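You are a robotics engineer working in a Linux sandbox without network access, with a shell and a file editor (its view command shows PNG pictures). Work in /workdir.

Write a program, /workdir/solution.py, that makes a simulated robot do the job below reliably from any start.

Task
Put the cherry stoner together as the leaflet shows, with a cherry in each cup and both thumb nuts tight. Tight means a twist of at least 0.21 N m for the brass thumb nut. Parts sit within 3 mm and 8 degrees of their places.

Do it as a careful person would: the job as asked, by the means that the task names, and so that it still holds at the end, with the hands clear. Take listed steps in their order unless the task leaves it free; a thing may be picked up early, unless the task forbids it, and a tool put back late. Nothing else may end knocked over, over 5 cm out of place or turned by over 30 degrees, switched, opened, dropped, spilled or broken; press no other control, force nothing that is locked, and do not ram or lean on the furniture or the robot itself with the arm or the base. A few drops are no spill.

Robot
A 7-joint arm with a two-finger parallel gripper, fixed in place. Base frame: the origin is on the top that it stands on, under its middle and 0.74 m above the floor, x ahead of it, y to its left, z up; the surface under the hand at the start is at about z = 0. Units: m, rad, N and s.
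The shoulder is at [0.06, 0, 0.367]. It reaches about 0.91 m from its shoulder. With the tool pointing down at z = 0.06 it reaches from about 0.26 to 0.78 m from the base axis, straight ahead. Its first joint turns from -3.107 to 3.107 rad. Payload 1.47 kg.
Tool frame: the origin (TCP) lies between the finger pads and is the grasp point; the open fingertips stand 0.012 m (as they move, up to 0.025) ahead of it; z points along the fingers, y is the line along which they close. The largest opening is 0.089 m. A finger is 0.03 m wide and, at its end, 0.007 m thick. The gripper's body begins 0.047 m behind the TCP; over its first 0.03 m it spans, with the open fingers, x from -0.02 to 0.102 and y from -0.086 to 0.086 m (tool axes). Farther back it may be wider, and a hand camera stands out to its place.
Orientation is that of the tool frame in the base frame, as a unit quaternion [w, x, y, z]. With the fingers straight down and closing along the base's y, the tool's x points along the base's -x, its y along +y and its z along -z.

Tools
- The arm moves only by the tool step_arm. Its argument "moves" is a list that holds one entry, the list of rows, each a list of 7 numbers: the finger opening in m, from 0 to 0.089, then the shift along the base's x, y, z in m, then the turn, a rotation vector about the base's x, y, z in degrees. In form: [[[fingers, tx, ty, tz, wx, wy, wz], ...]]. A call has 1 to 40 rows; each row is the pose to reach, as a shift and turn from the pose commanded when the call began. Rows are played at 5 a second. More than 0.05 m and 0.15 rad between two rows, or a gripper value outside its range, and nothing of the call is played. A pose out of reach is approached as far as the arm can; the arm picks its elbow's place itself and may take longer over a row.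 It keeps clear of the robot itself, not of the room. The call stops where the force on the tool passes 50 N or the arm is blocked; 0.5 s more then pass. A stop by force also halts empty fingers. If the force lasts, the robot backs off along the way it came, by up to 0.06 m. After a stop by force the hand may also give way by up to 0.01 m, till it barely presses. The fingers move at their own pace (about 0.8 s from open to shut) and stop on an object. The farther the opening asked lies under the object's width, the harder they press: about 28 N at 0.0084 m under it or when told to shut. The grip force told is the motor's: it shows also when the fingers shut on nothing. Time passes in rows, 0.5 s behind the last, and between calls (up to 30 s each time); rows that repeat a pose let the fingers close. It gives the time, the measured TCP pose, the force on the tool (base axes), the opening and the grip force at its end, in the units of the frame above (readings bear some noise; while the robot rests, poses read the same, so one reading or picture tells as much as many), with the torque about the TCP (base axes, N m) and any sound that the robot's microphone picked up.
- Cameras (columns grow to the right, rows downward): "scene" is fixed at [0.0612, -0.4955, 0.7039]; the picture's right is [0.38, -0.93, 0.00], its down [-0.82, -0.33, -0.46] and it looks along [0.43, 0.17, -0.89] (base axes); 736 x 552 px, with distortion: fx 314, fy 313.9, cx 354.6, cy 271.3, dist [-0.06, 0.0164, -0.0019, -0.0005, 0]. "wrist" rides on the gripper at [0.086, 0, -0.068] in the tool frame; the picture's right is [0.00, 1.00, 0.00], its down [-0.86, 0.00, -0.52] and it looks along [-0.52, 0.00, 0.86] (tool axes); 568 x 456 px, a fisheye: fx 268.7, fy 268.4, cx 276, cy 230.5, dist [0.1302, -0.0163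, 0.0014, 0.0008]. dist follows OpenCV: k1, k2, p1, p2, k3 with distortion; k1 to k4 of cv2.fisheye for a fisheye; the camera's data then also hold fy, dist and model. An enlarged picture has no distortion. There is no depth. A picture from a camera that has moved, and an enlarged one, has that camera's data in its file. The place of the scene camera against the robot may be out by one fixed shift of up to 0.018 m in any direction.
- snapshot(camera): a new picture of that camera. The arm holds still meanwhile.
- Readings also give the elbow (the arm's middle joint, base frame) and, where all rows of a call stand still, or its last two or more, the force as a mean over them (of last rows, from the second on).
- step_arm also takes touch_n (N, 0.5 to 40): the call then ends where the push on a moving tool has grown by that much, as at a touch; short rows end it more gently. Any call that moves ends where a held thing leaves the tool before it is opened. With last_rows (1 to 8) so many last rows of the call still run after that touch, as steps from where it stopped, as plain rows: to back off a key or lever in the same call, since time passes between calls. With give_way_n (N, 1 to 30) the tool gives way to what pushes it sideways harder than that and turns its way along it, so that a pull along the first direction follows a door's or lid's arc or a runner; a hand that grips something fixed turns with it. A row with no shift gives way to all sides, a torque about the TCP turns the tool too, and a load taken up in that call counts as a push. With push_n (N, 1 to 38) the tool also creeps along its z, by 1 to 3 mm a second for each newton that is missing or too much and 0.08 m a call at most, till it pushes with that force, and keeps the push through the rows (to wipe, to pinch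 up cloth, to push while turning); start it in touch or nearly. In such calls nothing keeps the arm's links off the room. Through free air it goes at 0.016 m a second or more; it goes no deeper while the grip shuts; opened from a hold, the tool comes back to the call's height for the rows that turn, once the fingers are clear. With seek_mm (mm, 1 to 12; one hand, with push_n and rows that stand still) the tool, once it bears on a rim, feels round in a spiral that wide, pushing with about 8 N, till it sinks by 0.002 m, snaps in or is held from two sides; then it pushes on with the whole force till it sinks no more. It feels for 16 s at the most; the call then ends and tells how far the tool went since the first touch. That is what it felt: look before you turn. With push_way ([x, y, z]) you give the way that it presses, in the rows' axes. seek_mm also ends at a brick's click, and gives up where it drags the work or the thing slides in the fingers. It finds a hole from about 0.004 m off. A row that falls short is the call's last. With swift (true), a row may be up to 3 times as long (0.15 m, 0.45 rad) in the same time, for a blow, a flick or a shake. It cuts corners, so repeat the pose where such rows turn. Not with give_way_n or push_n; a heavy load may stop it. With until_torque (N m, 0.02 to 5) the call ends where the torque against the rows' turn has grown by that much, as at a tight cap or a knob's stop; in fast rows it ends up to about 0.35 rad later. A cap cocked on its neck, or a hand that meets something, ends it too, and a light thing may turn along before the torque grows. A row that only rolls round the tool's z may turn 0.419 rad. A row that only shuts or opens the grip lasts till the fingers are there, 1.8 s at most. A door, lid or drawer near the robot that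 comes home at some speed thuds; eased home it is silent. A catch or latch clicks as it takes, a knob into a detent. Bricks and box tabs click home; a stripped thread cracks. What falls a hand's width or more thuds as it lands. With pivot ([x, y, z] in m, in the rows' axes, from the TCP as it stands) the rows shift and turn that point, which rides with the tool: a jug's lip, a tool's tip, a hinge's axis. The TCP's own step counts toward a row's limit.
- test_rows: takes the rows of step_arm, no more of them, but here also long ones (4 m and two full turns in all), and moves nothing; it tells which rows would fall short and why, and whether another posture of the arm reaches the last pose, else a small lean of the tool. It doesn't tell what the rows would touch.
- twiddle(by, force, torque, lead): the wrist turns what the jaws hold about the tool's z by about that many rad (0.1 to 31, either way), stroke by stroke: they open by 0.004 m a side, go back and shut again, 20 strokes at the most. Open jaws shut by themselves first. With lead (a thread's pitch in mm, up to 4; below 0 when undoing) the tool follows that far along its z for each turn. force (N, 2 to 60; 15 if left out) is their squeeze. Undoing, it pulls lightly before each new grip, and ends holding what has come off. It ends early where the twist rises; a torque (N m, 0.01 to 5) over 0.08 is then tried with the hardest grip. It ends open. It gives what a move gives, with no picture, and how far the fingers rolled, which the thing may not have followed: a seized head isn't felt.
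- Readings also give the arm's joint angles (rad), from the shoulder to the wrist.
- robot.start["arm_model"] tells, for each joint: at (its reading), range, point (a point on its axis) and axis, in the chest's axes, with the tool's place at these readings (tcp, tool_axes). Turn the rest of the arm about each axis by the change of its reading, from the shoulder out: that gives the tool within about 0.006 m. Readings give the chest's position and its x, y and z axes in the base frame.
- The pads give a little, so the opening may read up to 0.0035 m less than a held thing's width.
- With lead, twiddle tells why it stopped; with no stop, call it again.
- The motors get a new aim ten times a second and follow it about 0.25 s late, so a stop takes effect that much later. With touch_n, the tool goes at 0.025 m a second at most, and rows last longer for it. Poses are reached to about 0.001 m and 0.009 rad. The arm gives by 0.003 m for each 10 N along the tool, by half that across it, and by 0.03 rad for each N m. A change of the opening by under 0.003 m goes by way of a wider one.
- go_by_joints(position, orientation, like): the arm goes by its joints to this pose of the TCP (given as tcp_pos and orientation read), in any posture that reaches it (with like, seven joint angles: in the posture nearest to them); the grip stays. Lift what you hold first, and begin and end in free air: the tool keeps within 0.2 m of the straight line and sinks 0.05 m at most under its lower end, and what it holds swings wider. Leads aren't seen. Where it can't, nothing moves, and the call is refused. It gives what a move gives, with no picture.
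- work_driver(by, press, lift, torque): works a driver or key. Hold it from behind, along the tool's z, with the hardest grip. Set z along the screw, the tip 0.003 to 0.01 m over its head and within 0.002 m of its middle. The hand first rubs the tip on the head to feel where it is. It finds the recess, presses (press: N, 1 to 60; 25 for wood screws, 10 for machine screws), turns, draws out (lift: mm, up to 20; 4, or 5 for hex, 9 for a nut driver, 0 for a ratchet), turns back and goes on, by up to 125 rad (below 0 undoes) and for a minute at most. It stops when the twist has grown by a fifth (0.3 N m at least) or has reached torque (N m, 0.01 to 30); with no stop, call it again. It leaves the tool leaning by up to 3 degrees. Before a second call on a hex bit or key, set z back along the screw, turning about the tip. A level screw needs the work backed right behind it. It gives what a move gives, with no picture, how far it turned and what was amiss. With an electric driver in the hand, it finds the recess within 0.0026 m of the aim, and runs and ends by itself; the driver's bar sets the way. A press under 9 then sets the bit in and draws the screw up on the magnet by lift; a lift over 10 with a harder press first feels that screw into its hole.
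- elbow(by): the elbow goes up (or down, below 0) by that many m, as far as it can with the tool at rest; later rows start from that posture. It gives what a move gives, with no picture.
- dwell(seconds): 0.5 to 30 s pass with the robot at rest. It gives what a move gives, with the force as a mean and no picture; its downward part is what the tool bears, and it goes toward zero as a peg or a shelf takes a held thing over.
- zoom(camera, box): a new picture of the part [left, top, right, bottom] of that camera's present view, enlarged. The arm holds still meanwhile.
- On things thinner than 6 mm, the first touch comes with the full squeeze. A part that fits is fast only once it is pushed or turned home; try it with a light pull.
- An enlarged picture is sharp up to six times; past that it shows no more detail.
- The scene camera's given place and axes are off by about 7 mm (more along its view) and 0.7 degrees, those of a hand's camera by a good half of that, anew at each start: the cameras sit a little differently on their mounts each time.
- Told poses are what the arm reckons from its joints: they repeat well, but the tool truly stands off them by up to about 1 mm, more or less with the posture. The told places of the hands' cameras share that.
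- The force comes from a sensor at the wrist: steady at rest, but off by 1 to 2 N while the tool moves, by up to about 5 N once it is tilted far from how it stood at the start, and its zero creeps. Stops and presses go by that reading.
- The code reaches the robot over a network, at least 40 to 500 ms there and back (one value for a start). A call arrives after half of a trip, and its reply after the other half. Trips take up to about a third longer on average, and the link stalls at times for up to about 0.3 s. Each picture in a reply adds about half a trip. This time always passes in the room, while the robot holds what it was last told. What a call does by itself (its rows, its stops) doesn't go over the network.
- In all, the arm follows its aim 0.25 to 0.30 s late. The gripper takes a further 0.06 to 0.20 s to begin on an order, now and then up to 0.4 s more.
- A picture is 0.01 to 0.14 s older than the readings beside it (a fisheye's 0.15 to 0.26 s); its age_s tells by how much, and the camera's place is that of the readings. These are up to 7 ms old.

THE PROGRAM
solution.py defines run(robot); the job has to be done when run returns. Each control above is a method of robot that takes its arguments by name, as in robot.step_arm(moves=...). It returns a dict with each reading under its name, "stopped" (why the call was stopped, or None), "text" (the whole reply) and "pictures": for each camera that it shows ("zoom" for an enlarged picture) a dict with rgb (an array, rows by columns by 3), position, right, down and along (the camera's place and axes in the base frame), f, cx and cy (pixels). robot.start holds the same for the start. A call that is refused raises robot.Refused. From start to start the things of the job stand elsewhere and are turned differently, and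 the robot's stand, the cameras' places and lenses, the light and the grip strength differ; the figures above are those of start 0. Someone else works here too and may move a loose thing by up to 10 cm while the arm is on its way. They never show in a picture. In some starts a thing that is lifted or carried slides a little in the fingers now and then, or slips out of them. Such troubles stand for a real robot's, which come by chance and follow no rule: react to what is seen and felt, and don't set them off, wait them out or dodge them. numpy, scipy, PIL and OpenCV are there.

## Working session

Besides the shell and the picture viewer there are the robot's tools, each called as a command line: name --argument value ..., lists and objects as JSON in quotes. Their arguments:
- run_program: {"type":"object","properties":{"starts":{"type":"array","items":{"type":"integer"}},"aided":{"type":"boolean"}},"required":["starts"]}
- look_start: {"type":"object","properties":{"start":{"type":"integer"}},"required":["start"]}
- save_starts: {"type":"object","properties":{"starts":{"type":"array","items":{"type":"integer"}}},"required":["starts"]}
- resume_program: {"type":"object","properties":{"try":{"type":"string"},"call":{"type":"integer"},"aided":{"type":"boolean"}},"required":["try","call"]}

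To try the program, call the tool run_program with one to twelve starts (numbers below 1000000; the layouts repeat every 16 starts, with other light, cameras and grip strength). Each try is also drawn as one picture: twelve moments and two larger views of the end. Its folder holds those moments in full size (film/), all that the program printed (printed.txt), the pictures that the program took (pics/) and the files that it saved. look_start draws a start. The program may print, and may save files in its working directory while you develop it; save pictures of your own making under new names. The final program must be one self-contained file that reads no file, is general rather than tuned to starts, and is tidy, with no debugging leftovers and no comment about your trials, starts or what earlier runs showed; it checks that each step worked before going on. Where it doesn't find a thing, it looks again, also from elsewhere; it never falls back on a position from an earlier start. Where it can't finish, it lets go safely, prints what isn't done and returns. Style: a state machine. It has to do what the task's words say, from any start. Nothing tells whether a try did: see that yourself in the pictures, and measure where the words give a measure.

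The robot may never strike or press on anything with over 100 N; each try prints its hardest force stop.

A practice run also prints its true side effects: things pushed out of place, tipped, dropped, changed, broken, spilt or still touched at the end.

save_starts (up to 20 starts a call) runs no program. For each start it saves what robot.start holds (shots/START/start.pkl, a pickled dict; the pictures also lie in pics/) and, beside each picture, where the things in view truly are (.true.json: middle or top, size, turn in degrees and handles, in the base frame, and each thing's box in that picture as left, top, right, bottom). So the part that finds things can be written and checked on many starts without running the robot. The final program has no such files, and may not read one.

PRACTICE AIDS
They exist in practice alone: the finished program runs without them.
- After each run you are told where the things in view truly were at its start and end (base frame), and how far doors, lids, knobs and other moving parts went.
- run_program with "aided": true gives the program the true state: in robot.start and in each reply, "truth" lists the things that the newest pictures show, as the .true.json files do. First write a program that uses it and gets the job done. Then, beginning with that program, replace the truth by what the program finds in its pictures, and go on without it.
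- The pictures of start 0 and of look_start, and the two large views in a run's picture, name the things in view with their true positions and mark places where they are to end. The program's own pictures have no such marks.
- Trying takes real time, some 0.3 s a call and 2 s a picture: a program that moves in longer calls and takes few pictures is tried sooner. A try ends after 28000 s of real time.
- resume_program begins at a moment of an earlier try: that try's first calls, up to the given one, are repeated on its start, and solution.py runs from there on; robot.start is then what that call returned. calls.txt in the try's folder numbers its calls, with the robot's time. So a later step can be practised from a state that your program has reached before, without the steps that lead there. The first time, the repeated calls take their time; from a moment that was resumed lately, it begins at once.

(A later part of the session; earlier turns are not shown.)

```bash
cd /workdir && cat src/c_find.py src/d_arm.py
```

```text
# ---------------------------------------------------------------- finding things

def ramp(values, low, high):
    return np.clip((values - low) / (high - low), 0, 1).astype(np.float32)


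def tints(view):
    """Maps of how red, brass-coloured and pale the picture is against the table, and of its brightness."""
    if view.tints is None:
        r, g, b = np.moveaxis(view.image - np.float32(view.camera.table_colour), 2, 0)
        light = (r + g + b) / 3
        view.tints = {"red": ramp(r - g, 0.3, 0.6) * ramp(g - b, 0.6, 0.3),
                      "brass": ramp(g - b, 0.25, 1.25) * ramp(r - g, 0.6, 0.4) * ramp(light, -1.9, -1.3),
                      "pale": ramp(b - r + 0.2 * light, -0.15, 0.85), "cool": ramp(b - r, -0.1, 0.4),
                      "bright": b.copy()}
    return view.tints


class Chart:
    """A square grid over the table, on which the pictures are laid at a chosen height."""

    def __init__(self, views, middle, half, cell=2 * MM):
        self.views, self.cell, self.count = views, cell, int(2 * half / cell)
        self.middle, self.half, self.corner = middle, half, np.array(middle[:2]) - half

    def laid(self, view, tint, z):
        """One picture's tint at height z, and its weight."""
        grid = np.array([[self.cell, 0, self.corner[0]], [0, self.cell, self.corner[1]], [0, 0, z]])
        values = cv2.blur(tints(view)[tint], (view.span(self.cell, z),) * 2)
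        return cv2.split(cv2.warpPerspective(np.dstack([values, view.weight]), view.homography(grid), (self.count,) * 2,
                                             flags=cv2.INTER_LINEAR | cv2.WARP_INVERSE_MAP))

    def layer(self, tint, z):
        """The tint's mean over the pictures at height z, steep views counting most; NaN where none shows it."""
        total = weights = np.float32(0)
        for values, weight in (self.laid(view, tint, z) for view in self.views):
            total, weights = total + values * weight, weights + weight
        return total / np.where(weights > 0.01, weights, np.nan)

    def peaks(self, merit, z, yaws=None, most=30):
        """The highest peaks of a map of merits, as (merit, pose)."""
        merit, found = np.nan_to_num(merit), []
        while len(found) < most and merit.max() > 0.2:
            row, column = map(int, np.unravel_index(merit.argmax(), merit.shape))
            x, y = self.corner + np.array([column, row]) * self.cell
            found.append((float(merit[row, column]), flat(x, y, z, 0 if yaws is None else yaws[row, column])))
            cv2.circle(merit, (column, row), int(0.02 / self.cell), 0, -1)
        return found


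def oblongs(chart, tint, z, length, width, on, off, full, hollow=False):
    """Oblongs (half sizes in mm) whose strip at offset on outdoes the one at offset off in tint on all four sides."""
    layer, size, cells = chart.layer(tint, z * MM), (chart.count, chart.count), MM / chart.cell
    layer = np.dstack([np.nan_to_num(layer), np.float32(np.isfinite(layer))])
    best, best_yaw = np.zeros(size, np.float32), np.zeros(size)
    for degrees in range(0, 180, 5):
        spin = cv2.getRotationMatrix2D((chart.count / 2, chart.count / 2), degrees, 1)
        turned, sides = cv2.warpAffine(layer, spin, size), []
        for axis, half, run in ((0, width, length), (1, length, width)):
            strip = cv2.blur(turned, (int(1.7 * run * cells) | 1, 3)[::1 - 2 * axis])
            strip = strip[..., 0] / np.where(strip[..., 1] > 0.3, strip[..., 1], np.nan)
            for side in SIDES:
                near, far, within = (np.roll(strip, side * round((half + k) * cells), axis) for k in (on, off, -off))
                sides.append(np.nan_to_num(np.clip((near - (np.maximum(far, within) if hollow else far)) / full, -1, 1)))
        merit = cv2.warpAffine(0.7 * np.mean(sides, 0) + 0.3 * np.min(sides, 0), spin, size,
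                               flags=cv2.INTER_LINEAR | cv2.WARP_INVERSE_MAP)
        best_yaw[merit > best] = np.radians(degrees)
        best = np.maximum(best, merit)
    return chart.peaks(cv2.GaussianBlur(best, (0, 0), 1), 0, best_yaw)


def rounds(chart, tint, z, on, offs, full):
    """A map of how far a ring of radius on (mm) outdoes the rings of radii offs in tint, all the way round."""
    layer, sides = cv2.GaussianBlur(chart.layer(tint, z * MM), (3, 3), 0.6), []
    for angle in np.arange(12) * np.pi / 6:
        way = np.array([np.cos(angle), np.sin(angle)]) * MM / chart.cell
        near, *far = (cv2.warpAffine(layer, np.c_[np.eye(2), radius * way], layer.shape) for radius in (on, *offs))
        sides.append(np.nan_to_num(np.clip((near - np.mean(far, 0)) / full, -1, 1)))
    return cv2.GaussianBlur(0.7 * np.mean(sides, 0) + 0.3 * np.min(sides, 0), (3, 3), 0.7)


def ribs(chart, pitch=4.2 * MM):
    """Bars as long as a spring that are striped across like its coils."""
    yaws, cells = np.arange(12) * np.pi / 12, MM / chart.cell
    x, y = np.meshgrid(*[np.arange(-8, 9) * chart.cell] * 2)
    window = np.exp(-(x * x + y * y) / (2 * (3.2 * MM) ** 2))
    waves = [window / window.sum() * np.exp(2j * np.pi * (x * np.cos(yaw) + y * np.sin(yaw)) / pitch) for yaw in yaws]
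    size = (chart.count // 2,) * 2
    total, weights = np.zeros((len(yaws), *size), np.float32), 0.01
    for values, weight in (chart.laid(view, "bright", 0.012) for view in chart.views):
        weight = cv2.resize(weight, size)
        left, top, width, height = cv2.boundingRect(np.uint8(weight > 0.05))
        if min(width, height) > 8:
            values, part = values[2 * top:2 * (top + height), 2 * left:2 * (left + width)], np.s_[top:top + height, left:left + width]
            power = np.array([cv2.magnitude(*(cv2.filter2D(values, -1, k) for k in (wave.real, wave.imag)))[::2, ::2]
                              for wave in waves])
            total[:, part[0], part[1]] += weight[part] * ramp(power - np.roll(power, 6, 0), 0, 0.02)
            weights = weights + weight
    merits = []
    for yaw, layer in zip(yaws, total / weights):
        way = np.array([np.cos(yaw), np.sin(yaw)]) * cells / 2
        along, beside = ([cv2.warpAffine(layer, np.c_[np.eye(2), k * way + j * way[::-1] * (-1, 1)], size)
                          for k in (-20, -10, 0, 10, 20) for j in offs] for offs in ((0,), (-17, 17)))
        beyond = sum(cv2.warpAffine(layer, np.c_[np.eye(2), k * way], size) for k in (-34, 34))
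        merits.append(0.7 * np.mean(along, 0) + 0.3 * np.min(along, 0) - np.mean(beside, 0) - 0.25 * beyond)
    return Chart([], chart.middle, chart.half, 2 * chart.cell).peaks(np.max(merits, 0), 0, yaws[np.argmax(merits, 0)])


# tint, height, half length and width, offsets of the strips on and off the thing (mm), full contrast, hollow
OUTLINES = {"base": ("red", 10, 104, 57, -6, 8, 0.8), "head": ("red", 42, 100, 29, -6, 8, 0.8),
            "plate": ("pale", 6, 100, 49, -6, 8, 0.2), "tub": ("pale", 20, 64, 44, -4, 16, 0.18),
            "dish": ("pale", 9, 82, 57, -7, 8, 0.25), "guard": ("cool", 14, 63, 43, 0, 14, 0.25, True),
            "board": ("brass", 12, 50, 50, -6, 8, 0.2)}
LYING = pose((0, 0, 7.5 * MM), (0, np.pi / 2, 0))


def candidates(chart, kind):
    """Rough poses at which a thing of the kind may lie, as (merit, pose), the likeliest first."""
    if kind in OUTLINES:
        return oblongs(chart, *OUTLINES[kind])
    if kind == "cherry":
        found = [peak for z in (14, 63) for peak in chart.peaks(rounds(chart, "red", z, 6, [17], 0.8), z * MM)]
    elif kind == "nut":
        found = [peak for z in (8, 66, 135) for peak in chart.peaks(rounds(chart, "brass", z + 8, 9.5, [20], 0.6), z * MM)]
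    else:
        fine = Chart(chart.views, chart.middle, chart.half, MM)
        found = [(merit, frame @ LYING) for merit, frame in ribs(fine)]
        for z in (25, 36):
            found += fine.peaks(rounds(fine, "bright", z + 24, 6.5, [3, 10], 0.35), z * MM)
    return sorted(found, key=lambda entry: -entry[0])


def stereo_points(left, right):
    """Points in the base frame, from two pictures that were taken side by side."""
    if (right.eye - left.eye) @ left.frame[:3, 0] < 0:
        left, right = right, left
    across, baseline = unit(right.eye - left.eye), np.linalg.norm(right.eye - left.eye)
    ahead = unit(left.rays(left.size[None] / 2)[0])
    down = unit(np.cross(ahead, across))
    f, width, height, shifts = 0.85 * left.f, 640, 560, 128
    to_ray = np.c_[across, down, np.cross(across, down)] @ np.array([[1, 0, -width / 2], [0, 1, -height / 2], [0, 0, f]]) / f
    images, shown = [], []
    for view in (left, right):
        warp = functools.partial(cv2.warpPerspective, M=view.homography(to_ray + np.outer(view.eye, (0, 0, 1))),
                                 dsize=(width, height), flags=cv2.INTER_LINEAR | cv2.WARP_INVERSE_MAP)
        image = warp(np.uint8(np.clip((view.image - view.camera.table_colour) * 90 + 150, 0, 255)))
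        images.append(cv2.copyMakeBorder(image, 0, 0, shifts, 0, cv2.BORDER_CONSTANT))
        shown.append(cv2.erode(warp(np.uint8(view.weight > 0)), np.ones((9, 9))) > 0)
    matcher = cv2.StereoSGBM_create(0, shifts, 5, P1=600, P2=3600, disp12MaxDiff=1, preFilterCap=31, uniquenessRatio=12,
                                    speckleWindowSize=120, speckleRange=1, mode=cv2.STEREO_SGBM_MODE_HH)
    disparity = matcher.compute(*images)[:, shifts:] / 16
    rows, columns = np.nonzero(shown[0] & (disparity > 4))
    disparity = disparity[rows, columns]
    good = shown[1][rows, np.maximum(columns - disparity.astype(int), 0)]
    return left.eye + (np.c_[columns, rows, np.ones(len(rows))] @ to_ray.T * (f * baseline / disparity)[:, None])[good]


# ---------------------------------------------------------------- the arm

class Setback(Exception):
    """A step did not work out."""


def pointing_down(yaw):
    """Tool axes with the fingers straight down and the camera towards yaw."""
    return np.array([[np.cos(yaw), np.sin(yaw), 0], [np.sin(yaw), -np.cos(yaw), 0], [0, 0, -1]])


def tool_at(position, yaw, pitch=0.0):
    """A tool pose; a positive pitch swings the fingers towards the camera's side."""
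    return pose(position, pointing_down(yaw)) @ pose(turn=(0, pitch, 0))


def bearing_of(point):
    return float(np.arctan2(point[1] - SHOULDER[1], point[0] - SHOULDER[0]))


def around(radius, bearing, z):
    return np.array([SHOULDER[0] + radius * np.cos(bearing), SHOULDER[1] + radius * np.sin(bearing), z])


def polar(tool):
    """A tool pose as the arm sees it: radius, bearing, height, and the hand's roll and swing at that bearing."""
    bearing = bearing_of(tool[:3, 3])
    axes = flat(0, 0, 0, -bearing)[:3, :3] @ tool[:3, :3]
    swing = turn_between(-UP, axes[:, 2])
    roll = yaw_of(pose(turn=-swing)[:3, :3] @ axes)
    return np.array([np.hypot(*(tool[:3, 3] - SHOULDER)[:2]), bearing, tool[2, 3], roll, *swing[:2]])


def from_polar(values):
    radius, bearing, z, roll, *swing = values
    axes = flat(0, 0, 0, bearing) @ pose(turn=(*swing, 0))
    return pose(around(radius, bearing, z), axes[:3, :3] @ pointing_down(roll))


def steps_between(a, b, stride, twist):
    return int(max(1, np.ceil(distance(a, b) / stride), np.ceil(np.linalg.norm(turn_of(b @ inverse(a))) / twist)))


def line(a, b, stride=0.04):
    """Poses along the straight line from a (left out) to b."""
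    count, turn = steps_between(a, b, stride, 0.13), turn_of(b @ inverse(a))
    return [nudged(a, np.r_[b[:3, 3] - a[:3, 3], turn] * k / count) for k in range(1, count + 1)]


def arc(a, b, stride=0.04):
    """Poses from a (left out) to b that swing round the shoulder and keep the wrist's roll within its range."""
    start, change = polar(a), polar(b) - polar(a)
    length = np.linalg.norm([change[0], change[1] * max(start[0], start[0] + change[0]), change[2]])
    turn = abs(change[1] + change[3]) + np.hypot(*change[4:]) + abs(change[1]) * np.hypot(*start[4:])
    count = int(max(1, np.ceil(length / stride), np.ceil(turn / 0.13)))
    return [from_polar(start + change * k / count) for k in range(1, count + 1)]


def strain(tool):
    """How awkward a tool pose is for the arm; infinite where it is surely out of reach."""
    axis = tool[:3, 2]
    flange = tool[:3, 3] - 0.247 * axis - SHOULDER
    inward = -unit(flange * (1, 1, 0))
    stretch = np.linalg.norm(flange + 0.076 * unit(np.cross(np.cross(inward, UP), axis)))
    roll = abs(polar(tool)[3])
    if not 0.1 < stretch < 0.65 or roll > 2.85:
        return np.inf
    return 30 * max(stretch - 0.6, 0) + 10 * max(0.16 - stretch, 0) + 0.1 * roll + 1.5 * max(roll - 2.1, 0)


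class Arm:
    """The robot's controls in terms of tool poses."""

    def __init__(self, robot):
        self.robot, self.camera, self.opening = robot, Camera(robot.start), 0.089
        self.note(robot.start)

    def note(self, reply):
        w, x, y, z = reply["orientation"]
        self.tool = pose(reply["tcp_pos"], Rotation.from_quat([x, y, z, w]).as_matrix())
        self.gap, self.squeeze, self.joints = reply["finger_gap"], reply["gripper_force"], reply["joint angles"]
        self.stopped, self.reply = reply["stopped"], reply
        return reply

    @property
    def holds(self):
        return self.squeeze > 0.6 and self.gap > 1.2 * MM

    def rows(self, path):
        return [[[float(v) for v in (self.opening, *(goal[:3, 3] - self.tool[:3, 3]),
                                     *np.degrees(turn_of(goal @ inverse(self.tool))))] for goal in path]]

    def follow(self, path, **options):
        """Plays a path of tool poses; tells whether it was played to its end."""
        path = list(path)
        while path:
            path[:1] = line(self.tool, path[0], 0.048)
            count = 1
            while count < min(len(path), 40) and np.linalg.norm(turn_of(path[count] @ inverse(self.tool))) < 3:
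                count += 1
            self.note(self.robot.step_arm(moves=self.rows(path[:count]), **options))
            if self.stopped:
                return False
            path = path[count:]
        return True

    def travel(self, path):
        if not self.follow(path):
            raise Setback(f"a move was stopped: {self.stopped}")

    def steady_at(self, goal):
        """Goes to a pose close by and takes up the slack of the joints."""
        for _ in range(4):
            if distance(self.tool, goal) < 0.45 * MM and np.linalg.norm(turn_of(goal @ inverse(self.tool))) < 0.006:
                return
            self.travel(line(self.tool, goal, 0.015))

    def feel_to(self, goal, force):
        """Goes straight to a pose, gently; tells whether it got there without a touch."""
        return self.follow(line(self.tool, goal, 4 * MM), touch_n=force)

    def seek(self, force):
        """Presses down and feels round for the way in."""
        self.note(self.robot.step_arm(moves=self.rows([self.tool] * 3), push_n=force, seek_mm=3.5, push_way=[0, 0, -1]))

    def set_fingers(self, opening):
        self.opening = opening
        self.note(self.robot.step_arm(moves=self.rows([self.tool] * 3)))

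    def can_follow(self, path):
        """Asks the robot whether it would reach a path."""
        picks = np.unique(np.linspace(0, len(path) - 1, 40).astype(int))
        try:
            return "would fall short" not in self.robot.test_rows(moves=self.rows([path[k] for k in picks]))["text"]
        except self.robot.Refused:
            return False

    def straighten(self):
        """Brings a drifted elbow back over the arm; for an empty hand in free air."""
        if abs(self.joints[2]) > 0.35:
            _, bearing, _, roll, *_ = polar(self.tool)
            x, y, z, w = Rotation.from_matrix(self.tool[:3, :3]).as_quat()
            like = [bearing, self.joints[1], 0, self.joints[3], 0, self.joints[5], -roll]
            try:
                self.note(self.robot.go_by_joints(position=self.tool[:3, 3].tolist(), like=list(map(float, like)),
                                                  orientation=[float(w), float(x), float(y), float(z)]))
            except self.robot.Refused:
                pass

    def picture(self, box):
        self.note(self.robot.dwell(seconds=0.5))
        reply = self.robot.zoom(camera="wrist", box=[int(v) for v in box])
        view = View(reply["pictures"]["zoom"], self.camera, self.tool[:3, 3], self.gap)
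        DEBUG.picture(view, reply, self)  #D
        return view

    def picture_of(self, points, margin):
        """An enlarged picture of the points and of margin around them."""
        local = apply(inverse(self.camera.frame(self.tool)), points)
        pixels = np.clip(self.camera.fisheye(local), (40, 0), (520, 340))
        half = np.ptp(pixels, axis=0).max() / 2 + margin * self.camera.lens["f"] / np.linalg.norm(local, axis=1).mean()
        middle, half = (pixels.min(0) + pixels.max(0)) / 2, np.clip(half, 70, 205)
        return self.picture(np.clip(np.r_[middle - half, middle + half], 0, (568, 456, 568, 456)))
```

```bash
cd /workdir && cat src/e_scene.py src/f_plan.py
```

```text
# ---------------------------------------------------------------- what is where

PARTS = {"plate": 1, "head": 1, "guard": 1, "cherry": 6, "tub": 1, "nut": 2, "spring": 2}
LEAST_SHARE = {"base": 0.4, "plate": 0.5, "head": 0.5, "tub": 0.42, "guard": 0.45, "cherry": 0.3, "nut": 0.35,
               "spring": 0.35, "board": 0.5, "dish": 0.3}
VOXEL = 8 * MM


def aimed(target, yaw, slant, reach):
    """A tool pose whose camera looks at the target from reach away, slanting towards yaw."""
    tool = tool_at((0, 0, 0), yaw, slant + 0.2)
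    eye = target - reach * np.array([np.sin(slant) * np.cos(yaw), np.sin(slant) * np.sin(yaw), -np.cos(slant)])
    return pose(eye - apply(tool, Camera.PLACE)) @ tool


def overlooking(target, reach, sideways, turn=0.0):
    """A comfortable tool pose for a look at the target from above."""
    radius = np.hypot(*(target - SHOULDER)[:2])
    slant = np.arcsin(np.clip((radius - np.clip(radius + 0.03, 0.33, 1.0 - reach)) / reach, -0.7, 0.7))
    shift = sideways * np.cross(unit((target - SHOULDER) * (1, 1, 0)), UP)
    return pose(shift) @ aimed(target, bearing_of(target) + turn, slant, reach)


def is_lying(thing):
    return thing.kind == "spring" and abs(thing.frame[2, 2]) < 0.7


def settle(thing, views, others, slack):
    """Fits a thing that lies about slack from where it is thought to be; returns the share of edges that fit."""
    size = np.linalg.norm(np.ptp(thing.shape.bounds, axis=0)) / 2
    lean = 0 if thing.kind == "cherry" else 0.2 if thing.kind == "nut" else 0.25 * slack / size
    spin = slack / size if thing.kind in OUTLINES or is_lying(thing) else 0
    spread = np.array([slack, slack, 0.4 * slack if thing.kind in OUTLINES else slack, lean, lean, spin])
    search_edges(thing, views, spread, others, rounds=6)
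    return fit_edges(thing, views, spread, others)


class Scene:
    """The things on the table, as far as the camera has seen them."""

    def __init__(self, arm):
        self.arm, self.base = arm, None
        self.fixed, self.loose, self.placed = [Thing("stand", np.eye(4))], [], []
        self.surface, self.clutter = np.zeros((0, 3)), np.zeros((0, 3))

    def others(self, thing, within=0.3):
        return [other for other in self.fixed + self.loose + self.placed
                if other is not thing and distance(other.frame, thing.frame) < within]

    def missing(self, kind):
        return PARTS.get(kind, 1) - sum(thing.kind == kind for thing in self.fixed + self.loose + self.placed)

    def floor_at(self, points):
        """The height of what the camera saw lowest near each point; infinite where it saw nothing."""
        nearby = cKDTree(self.surface[:, :2]).query_ball_point(np.asarray(points)[:, :2], 0.025)
        return np.array([np.percentile(self.surface[near, 2], 20) if len(near) > 6 else np.inf for near in nearby])

    def map_surface(self, pairs):
        """Keeps the small cubes in which the stereo pairs found a surface."""
        cubes = [np.round(self.surface / VOXEL).astype(int)]
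        for pair in pairs:
            points = stereo_points(*pair)
            points = points[(np.abs(points[:, 2] - 0.15) < 0.17) & (np.linalg.norm(points[:, :2], axis=1) < 1.1)]
            keys, counts = np.unique(np.round(points / VOXEL + 200).astype(int) @ (400 ** 2, 400, 1), return_counts=True)
            cubes.append(np.transpose(np.unravel_index(keys[counts >= 12], (400,) * 3)) - 200)
        self.surface = np.unique(np.vstack(cubes), axis=0) * VOXEL
        self.clutter = self.surface[self.surface[:, 2] > 0.02]

    def tidy_clutter(self):
        """Drops from the clutter what the known things explain, and stray specks."""
        points = self.clutter[np.hypot(*(self.clutter - SHOULDER)[:, :2].T) > 0.13]
        known = np.vstack([thing.cloud for thing in self.fixed + self.loose + self.placed])
        points = points[cKDTree(known * (1, 1, 0.6)).query(points * (1, 1, 0.6))[0] > 0.018]
        if len(points):
            cells = np.round((points - points.min(0)) / VOXEL).astype(int)
            grid = np.zeros(cells.max(0) + 1, bool)
            grid[tuple(cells.T)] = True
            labels = ndimage.label(grid, np.ones((3, 3, 3)))[0][tuple(cells.T)]
            points = points[np.bincount(labels)[labels] >= 25]
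        self.clutter = points

    def fits_in(self, thing):
        """Whether a thing could be there: resting on the table or on another thing, and inside none."""
        cloud, others = thing.cloud, self.others(thing)
        gap = min([cloud[:, 2].min() + 4 * MM] + [other.gap_to(cloud) for other in others if other.kind != "stand"])
        return -2.5 * MM < gap < 9 * MM and all(distance(other.frame, thing.frame) > 8 * MM for other in others)

    def is_open(self, thing):
        """Whether the thing's rough place is neither taken nor under the clutter."""
        foot = thing.position[None] + 2 * MM * UP
        if thing.kind in OUTLINES:
            return self.floor_at(foot)[0] < 0.06 and all(other.gap_to(foot) > 0 for other in self.others(thing))
        return self.floor_at(foot)[0] < (0.022 if distance(thing.frame, self.base.frame) > 0.17 else 0.2)

    def identify(self, chart, kinds):
        """Looks on the chart for the missing things of these kinds."""
        for kind in kinds:
            found = []
            for merit, frame in candidates(chart, kind) if self.missing(kind) else ():
                thing = Thing(kind, frame)
                if merit < 0.33 or sum(score > merit + 0.75 for score, _ in found) >= self.missing(kind):
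                    break
                views = [view for view in chart.views if view.shows(thing.position[None])[0]]
                if views and self.is_open(thing) and all(distance(frame, other.frame) > 0.015 for _, other in found):
                    views.sort(key=lambda view: unit(thing.position - view.eye)[2])
                    share = settle(thing, views[:6], self.others(thing), 3 * MM)
                    DEBUG.log('  cand', kind, merit, share, thing.position, lean_of(thing.frame), self.fits_in(thing))  #D
                    if share >= LEAST_SHARE[kind] and self.fits_in(thing):
                        found.append((merit + share, thing))
            for _, thing in sorted(found, key=lambda entry: -entry[0]):
                if self.missing(kind) and self.fits_in(thing):
                    (self.loose if kind in PARTS else self.fixed).append(thing)
                    DEBUG.log('found', kind, thing.position, DEBUG.error(thing))  #D

    def survey(self, wide):
        """Takes stereo pairs over the work area and looks for whatever is missing."""
        arm, views, ahead = self.arm, [], bearing_of(self.base.position)
        inner, outer = ((0.45, -0.1, -0.65, -1.2), (-1.15, -0.72, -0.3, 0.07, 0.44))
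        if wide:
            inner, outer = (1.1, 0.7, 0.2, -0.4, -0.95, -1.5, -1.9), (-1.5, -0.95, -0.5, -0.1, 0.27, 0.65, 1.0)
        for radius, slant, turns, way in ((0.29, -0.08, inner, 1), (0.64, 0.21, outer, -1)):
            for turn in turns:
                near = 0.1 * (way < 0 and turn < -0.6)
                station = aimed(around(radius - near, ahead + turn, 0), ahead + turn, slant, 0.49)
                for side in SIDES:
                    self.move_to(station @ pose((0, side * way * 0.025, 0)))
                    views.append(arm.picture((126, 0, 426, 300)))
        if not len(self.surface):
            arm.camera.table_colour = np.median(np.concatenate([view.image[::4, ::4].reshape(-1, 3) for view in views]), 0)
        self.map_surface(zip(views[::2], views[1::2]))
        self.identify(Chart(views, around(0.22, ahead, 0), 0.66), ("dish", "board", *PARTS))
        self.tidy_clutter()

    def search_near(self, place):
        """Looks from several sides round a place for the missing things."""
        views, place = [], place * (1, 1, 0)
        for sideways in (-0.11, 0.11):
            for outward in (-0.06, 0.06)[::int(np.sign(sideways))]:
                target = place + outward * unit((place - SHOULDER) * (1, 1, 0))
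                self.move_to(overlooking(target, 0.38, sideways))
                views.append(self.arm.picture_of(place[None], 0.19))
        for thing in [thing for thing in self.loose if np.linalg.norm(thing.position - place) < 0.15]:
            if self.refit(thing, views, 1.5 * MM) < LEAST_SHARE[thing.kind]:
                self.loose.remove(thing)
        self.identify(Chart(views, place, 0.25), PARTS)
        self.tidy_clutter()

    def refit(self, thing, views, slack):
        share = settle(thing, views, self.others(thing), slack)
        DEBUG.log('  fit', thing.kind, share, thing.position, DEBUG.error(thing))  #D
        return share

    def look_at(self, points):
        """Two close pictures of some points, from either side."""
        views, middle = [], (points.min(0) + points.max(0)) / 2
        stations = [overlooking(middle * (1, 1, 0.6), 0.36, sideways) for sideways in (-0.075, 0.075)]
        for station in sorted(stations, key=lambda station: distance(station, self.arm.tool)):
            self.move_to(station)
            views.append(self.arm.picture_of(points, 0.03))
        return views

    def move_to(self, goal, held=None):
        """Takes the hand, and what it holds, to a free pose."""
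        for leg in Room(self, held).route(self.arm.tool, goal, self.arm.opening):
            self.arm.travel(leg)


# ---------------------------------------------------------------- grips and paths

# finger openings (mm): on the way in, as read when holding, asked for to hold, on letting go
FINGERS = {"tub": (24, 2.7, 0, 12), "guard": (24, 2.7, 0, 9), "plate": (32, 23, 0, 32), "head": (74, 58, 30, 70),
           "nut": (42, 30, 18, 40), "spring": (28, 15, 9, 24), "cherry": (31, 22, 20.3, 30)}
PAD = 15.5 * MM
TOUCHING = 0.8 * MM


def fingers(kind):
    return np.array(FINGERS[kind]) * MM


class Held:
    """A thing in the hand, with its pose in the tool frame."""

    def __init__(self, thing, hold):
        self.thing, self.hold = thing, hold

    @property
    def upright(self):
        """The pose in the tool frame by which the thing is put down; a cherry has no up of its own."""
        return pose(self.hold[:3, 3], (np.pi, 0, 0)) if self.thing.kind == "cherry" else self.hold


def grips(thing):
    """Tool poses that hold the thing, each with a cost."""
    frame, all_round = thing.frame, np.arange(24) * np.pi / 12
    if thing.kind in ("tub", "guard"):
        z, sinks = (30, (16,)) if thing.kind == "tub" else (24, (8, 12))
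        spots = [((x, 42.7 * side, z), (0, np.pi), abs(x) / 50) for x in (-41, -22, 0, 22, 41) for side in SIDES]
        spots += [((62.7 * side, y, z), (np.pi / 2, -np.pi / 2), 0.4 + abs(y) / 50) for y in (-21, 0, 21) for side in SIDES]
        pitches = (0, 12, -12, 24, -24, 36, -36, 48)
    elif thing.kind == "plate":
        spots, sinks, pitches = [((0, 0, 10), (np.pi / 2, -np.pi / 2), 0)], (3,), (0,)
    elif thing.kind == "head":
        spots, sinks, pitches = [((0, 0, 40), (0, np.pi), 0)], (12, 7), (0, 12, -12, 24, -24)
    elif is_lying(thing):
        frame = flat(*thing.position, np.arctan2(frame[1, 2], frame[0, 2]))
        spots = [((x, 0, 0), (0, np.pi), 0.3 * (x == 0)) for x in (-13, 0, 13)]
        sinks, pitches = (5.5,), (0, 20, -20, 45, 55)
    else:
        z, sinks = {"spring": (15, (11,)), "nut": (2.5, (7.5, 4.5)), "cherry": (0, (7, 4.5))}[thing.kind]
        up = UP if thing.kind == "cherry" else frame[:3, 2] * np.sign(frame[2, 2])
        heading = np.arctan2(up[1], up[0]) if up[2] < 0.995 else bearing_of(thing.position)
        frame = pose(thing.position, turn_between(UP, up)) @ flat(0, 0, 0, heading)
        spots, pitches = [((0, 0, z), all_round, 0)], (0, 15, -15, 25, -25, 35, -35)
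    ahead = tip_ahead(fingers(thing.kind)[1])
    for (spot, yaws, cost), pitch, sink in itertools.product(spots, np.radians(pitches), np.array(sinks) * MM):
        inset = min(PAD, sink / (2 * abs(np.sin(pitch)) + 1e-9))
        depth = (sink - inset * abs(np.sin(pitch))) / np.cos(pitch)
        for yaw in yaws:
            tool = tool_at(np.array(spot) * MM, yaw, pitch) @ pose((np.sign(pitch) * (PAD - inset), 0, depth - ahead))
            yield frame @ tool, cost + 2 * abs(pitch) + 150 * (max(sinks) * MM - sink)


def placings(held, frame):
    """(frame, tool pose) pairs that put the held thing at a frame, in every way that its symmetry allows."""
    kind, back = held.thing.kind, inverse(held.upright)
    yaws = (0, np.pi) if kind in OUTLINES else np.arange(24) * np.pi / 12
    frames = [frame @ flat(0, 0, 0, yaw) @ pose(turn=(flip, 0, 0))
              for yaw in yaws for flip in ((0, np.pi) if kind == "spring" else (0,))]
    return [(frame, frame @ back) for frame in frames if (frame @ back)[2, 2] < -0.6]


def backed(tool, length):
    return tool @ pose((0, 0, -length))


class Room:
    """The obstacles for the hand and what it holds."""

    def __init__(self, scene, held=None, without=()):
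        self.scene, self.held = scene, held
        things = scene.fixed + scene.loose + scene.placed
        self.known = np.vstack([thing.cloud for thing in things if thing not in without and not (held and thing is held.thing)])

    def _near(self, shape, frames, most):
        """The least gap between a shape at these frames and the obstacles; clutter counts as a little larger."""
        corners = np.array([apply(frame, list(itertools.product(*shape.bounds.T))) for frame in frames])
        floor = min(apply(frame, shape.cloud)[:, 2].min() for frame in frames)
        low, high = corners.min((0, 1)) - most, corners.max((0, 1)) + most
        gap = most if floor > 0.5 * MM else floor - 0.5 * MM
        for points, swell in ((self.known, 0), (self.scene.clutter, VOXEL)):
            points = points[np.all((points > low - swell) & (points < high + swell), 1)]
            points = points[points[:, 2] > floor - max(swell, TOUCHING, 0.5 * (most - 0.008))]
            for frame in frames if len(points) else ():
                gap = min(gap, shape.gap_to(apply(inverse(frame), points), most + swell) - swell)
                if gap < -4 * MM:
                    return gap
        return gap

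    def hand_gap(self, path, opening, most=0.008):
        return self._near(hand_shape(opening), path, most)

    def load_gap(self, path, most=0.008):
        return self._near(self.held.thing.shape, [tool @ self.held.hold for tool in path], most) if self.held else most

    def route(self, start, goal, opening):
        """Legs between two free poses: up, round the shoulder and down, no higher than is needed."""
        for height in np.arange(min(start[2, 3], goal[2, 3]), 0.42, 0.015):
            over_start, over_goal = (raised(tool, max(0, height - tool[2, 3])) for tool in (start, goal))
            across = [over_start] + arc(over_start, over_goal, 0.015)
            if self.hand_gap(across, opening, 0.03) > 0.014 and self.load_gap(across, 0.03) > 0.012:
                break
        stride = 0.025 if self.held else 0.04
        legs = [(line, start, over_start), (arc, over_start, over_goal), (line, over_goal, goal)]
        return [way(a, b, stride) for way, a, b in legs if not np.allclose(a, b)]

    def way_out(self, tool, opening):
        """Poses that take the hand and its load clear of what stands round them."""
        sideways = [reach * np.array([np.cos(k * np.pi / 6), np.sin(k * np.pi / 6), 0])
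                    for reach in (0.025, 0.05, 0.08) for k in range(12)]
        ways = [[raised(tool, 0.05)], [backed(tool, 0.07)]]
        ways += [[raised(tool, 0.003), pose(shift) @ raised(tool, 0.003), pose(shift) @ raised(tool, 0.05)] for shift in sideways]
        least = [min(gap, 2 * MM) - 1.2 * MM for gap in (self.hand_gap([tool], opening), self.load_gap([tool]))]
        for way in ways:
            path = [step for a, b in zip([tool] + way, way) for step in line(a, b, 0.006)]
            path += line(way[-1], raised(way[-1], 0.04), 0.01)
            if self.hand_gap(path, opening) >= least[0] and self.load_gap(path) >= least[1]:
                return way
        return ways[0]

    def approach_cost(self, tool, opening, back=None):
        """The cost of coming to a pose, along the fingers or straight down, from the free space above."""
        start = backed(tool, back) if back else tool
        gap = self.hand_gap([tool], opening)
        if gap > TOUCHING:
            gap = min(gap, self.hand_gap(line(tool, start, 0.02) + line(start, raised(start, 0.1), 0.025), opening))
        return np.inf if gap <= TOUCHING else ((0.008 - gap) / 0.005) ** 2

    def ranked(self, options, cost_of, most):
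        """The cheapest few of (least cost, option) pairs, as (cost, option); dearer ones are not worked out."""
        best = []
        for least, option in sorted((entry for entry in options if np.isfinite(entry[0])), key=lambda entry: entry[0]):
            if len(best) >= most and least >= best[most - 1][0]:
                break
            cost = least + cost_of(option)
            if np.isfinite(cost):
                best = sorted(best + [(cost, option)], key=lambda entry: entry[0])
        return best[:most]

    def best_placings(self, held, frames, most):
        """The best frames, among these and their symmetric twins, for putting the held thing down, with their costs."""
        opening, back = fingers(held.thing.kind)[3], inverse(held.upright)
        options = [(strain(tool) + 2 * (1 + tool[2, 2]), twin) for frame in frames for twin, tool in placings(held, frame)]
        return self.ranked(options, lambda twin: self.approach_cost(twin @ back, opening), most)

    def best_grips(self, thing, frame=None, most=12):
        """The best tool poses for picking the thing up; with a frame, only those that can also put it there."""
        known = {}

        def onward(tool):
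            hold = inverse(tool) @ thing.frame
            if frame is None or thing.kind == "cherry":
                return 0
            if thing.kind == "nut" and (hold[2, 2] > -0.997 or abs(hold[0, 3]) > MM):
                return np.inf
            key = tuple(np.round(np.r_[hold[:3, 3] * 100, hold[:3, 2]], 2) + 0.0) + (thing.kind in OUTLINES and round(hold[0, 0]),)
            if key not in known:
                known[key] = min([cost for cost, _ in self.best_placings(Held(thing, hold), [frame], 1)] + [np.inf])
            return known[key]

        def cost_of(tool):
            cost = onward(tool)
            return cost + self.approach_cost(tool, fingers(thing.kind)[0], 0.06) if cost < np.inf else cost

        return [tool for _, tool in self.ranked([(cost + strain(tool), tool) for tool, cost in grips(thing)], cost_of, most)]

    def free_spots(self, thing):
        """Frames, the best first, at which the thing can rest on open table away from the base."""
        scene, ahead = self.scene, bearing_of(self.scene.base.position)
        obstacles, clutter = cKDTree(np.vstack([self.known, scene.clutter])[:, :2]), cKDTree(scene.clutter[:, :2])
        rest = LYING if is_lying(thing) else flat(0, 0, -thing.shape.bounds[0, 2])
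        low, high = np.sort(apply(rest, thing.shape.bounds), 0)
        footprint = np.array([(x, y, 0) for x in np.linspace(low[0], high[0], 7) for y in np.linspace(low[1], high[1], 3)])
        options = []
        for radius, turn, yaw in itertools.product(np.arange(0.3, 0.63, 0.03), np.arange(-1.4, 1.3, 0.06), (0, np.pi / 2)):
            frame = flat(*around(radius, ahead + turn, 0), yaw_of(scene.base.frame) + yaw)
            room = obstacles.query(apply(frame, footprint)[:, :2], distance_upper_bound=0.1)[0].min()
            if room > 0.025:
                cramped = 8 * max(0.1 - room, 0) + 4 * max(0.25 - clutter.query(frame[:2, 3])[0], 0)
                options.append((distance(frame, thing.frame) + cramped, frame))
        for _, frame in sorted(options, key=lambda entry: entry[0]):
            surround = apply(frame, footprint + 0.045 * np.sign(footprint.round(3)))
            if scene.base.gap_to(surround) > 0.01 and np.all(scene.floor_at(surround) < 0.03):
                yield frame @ rest
```

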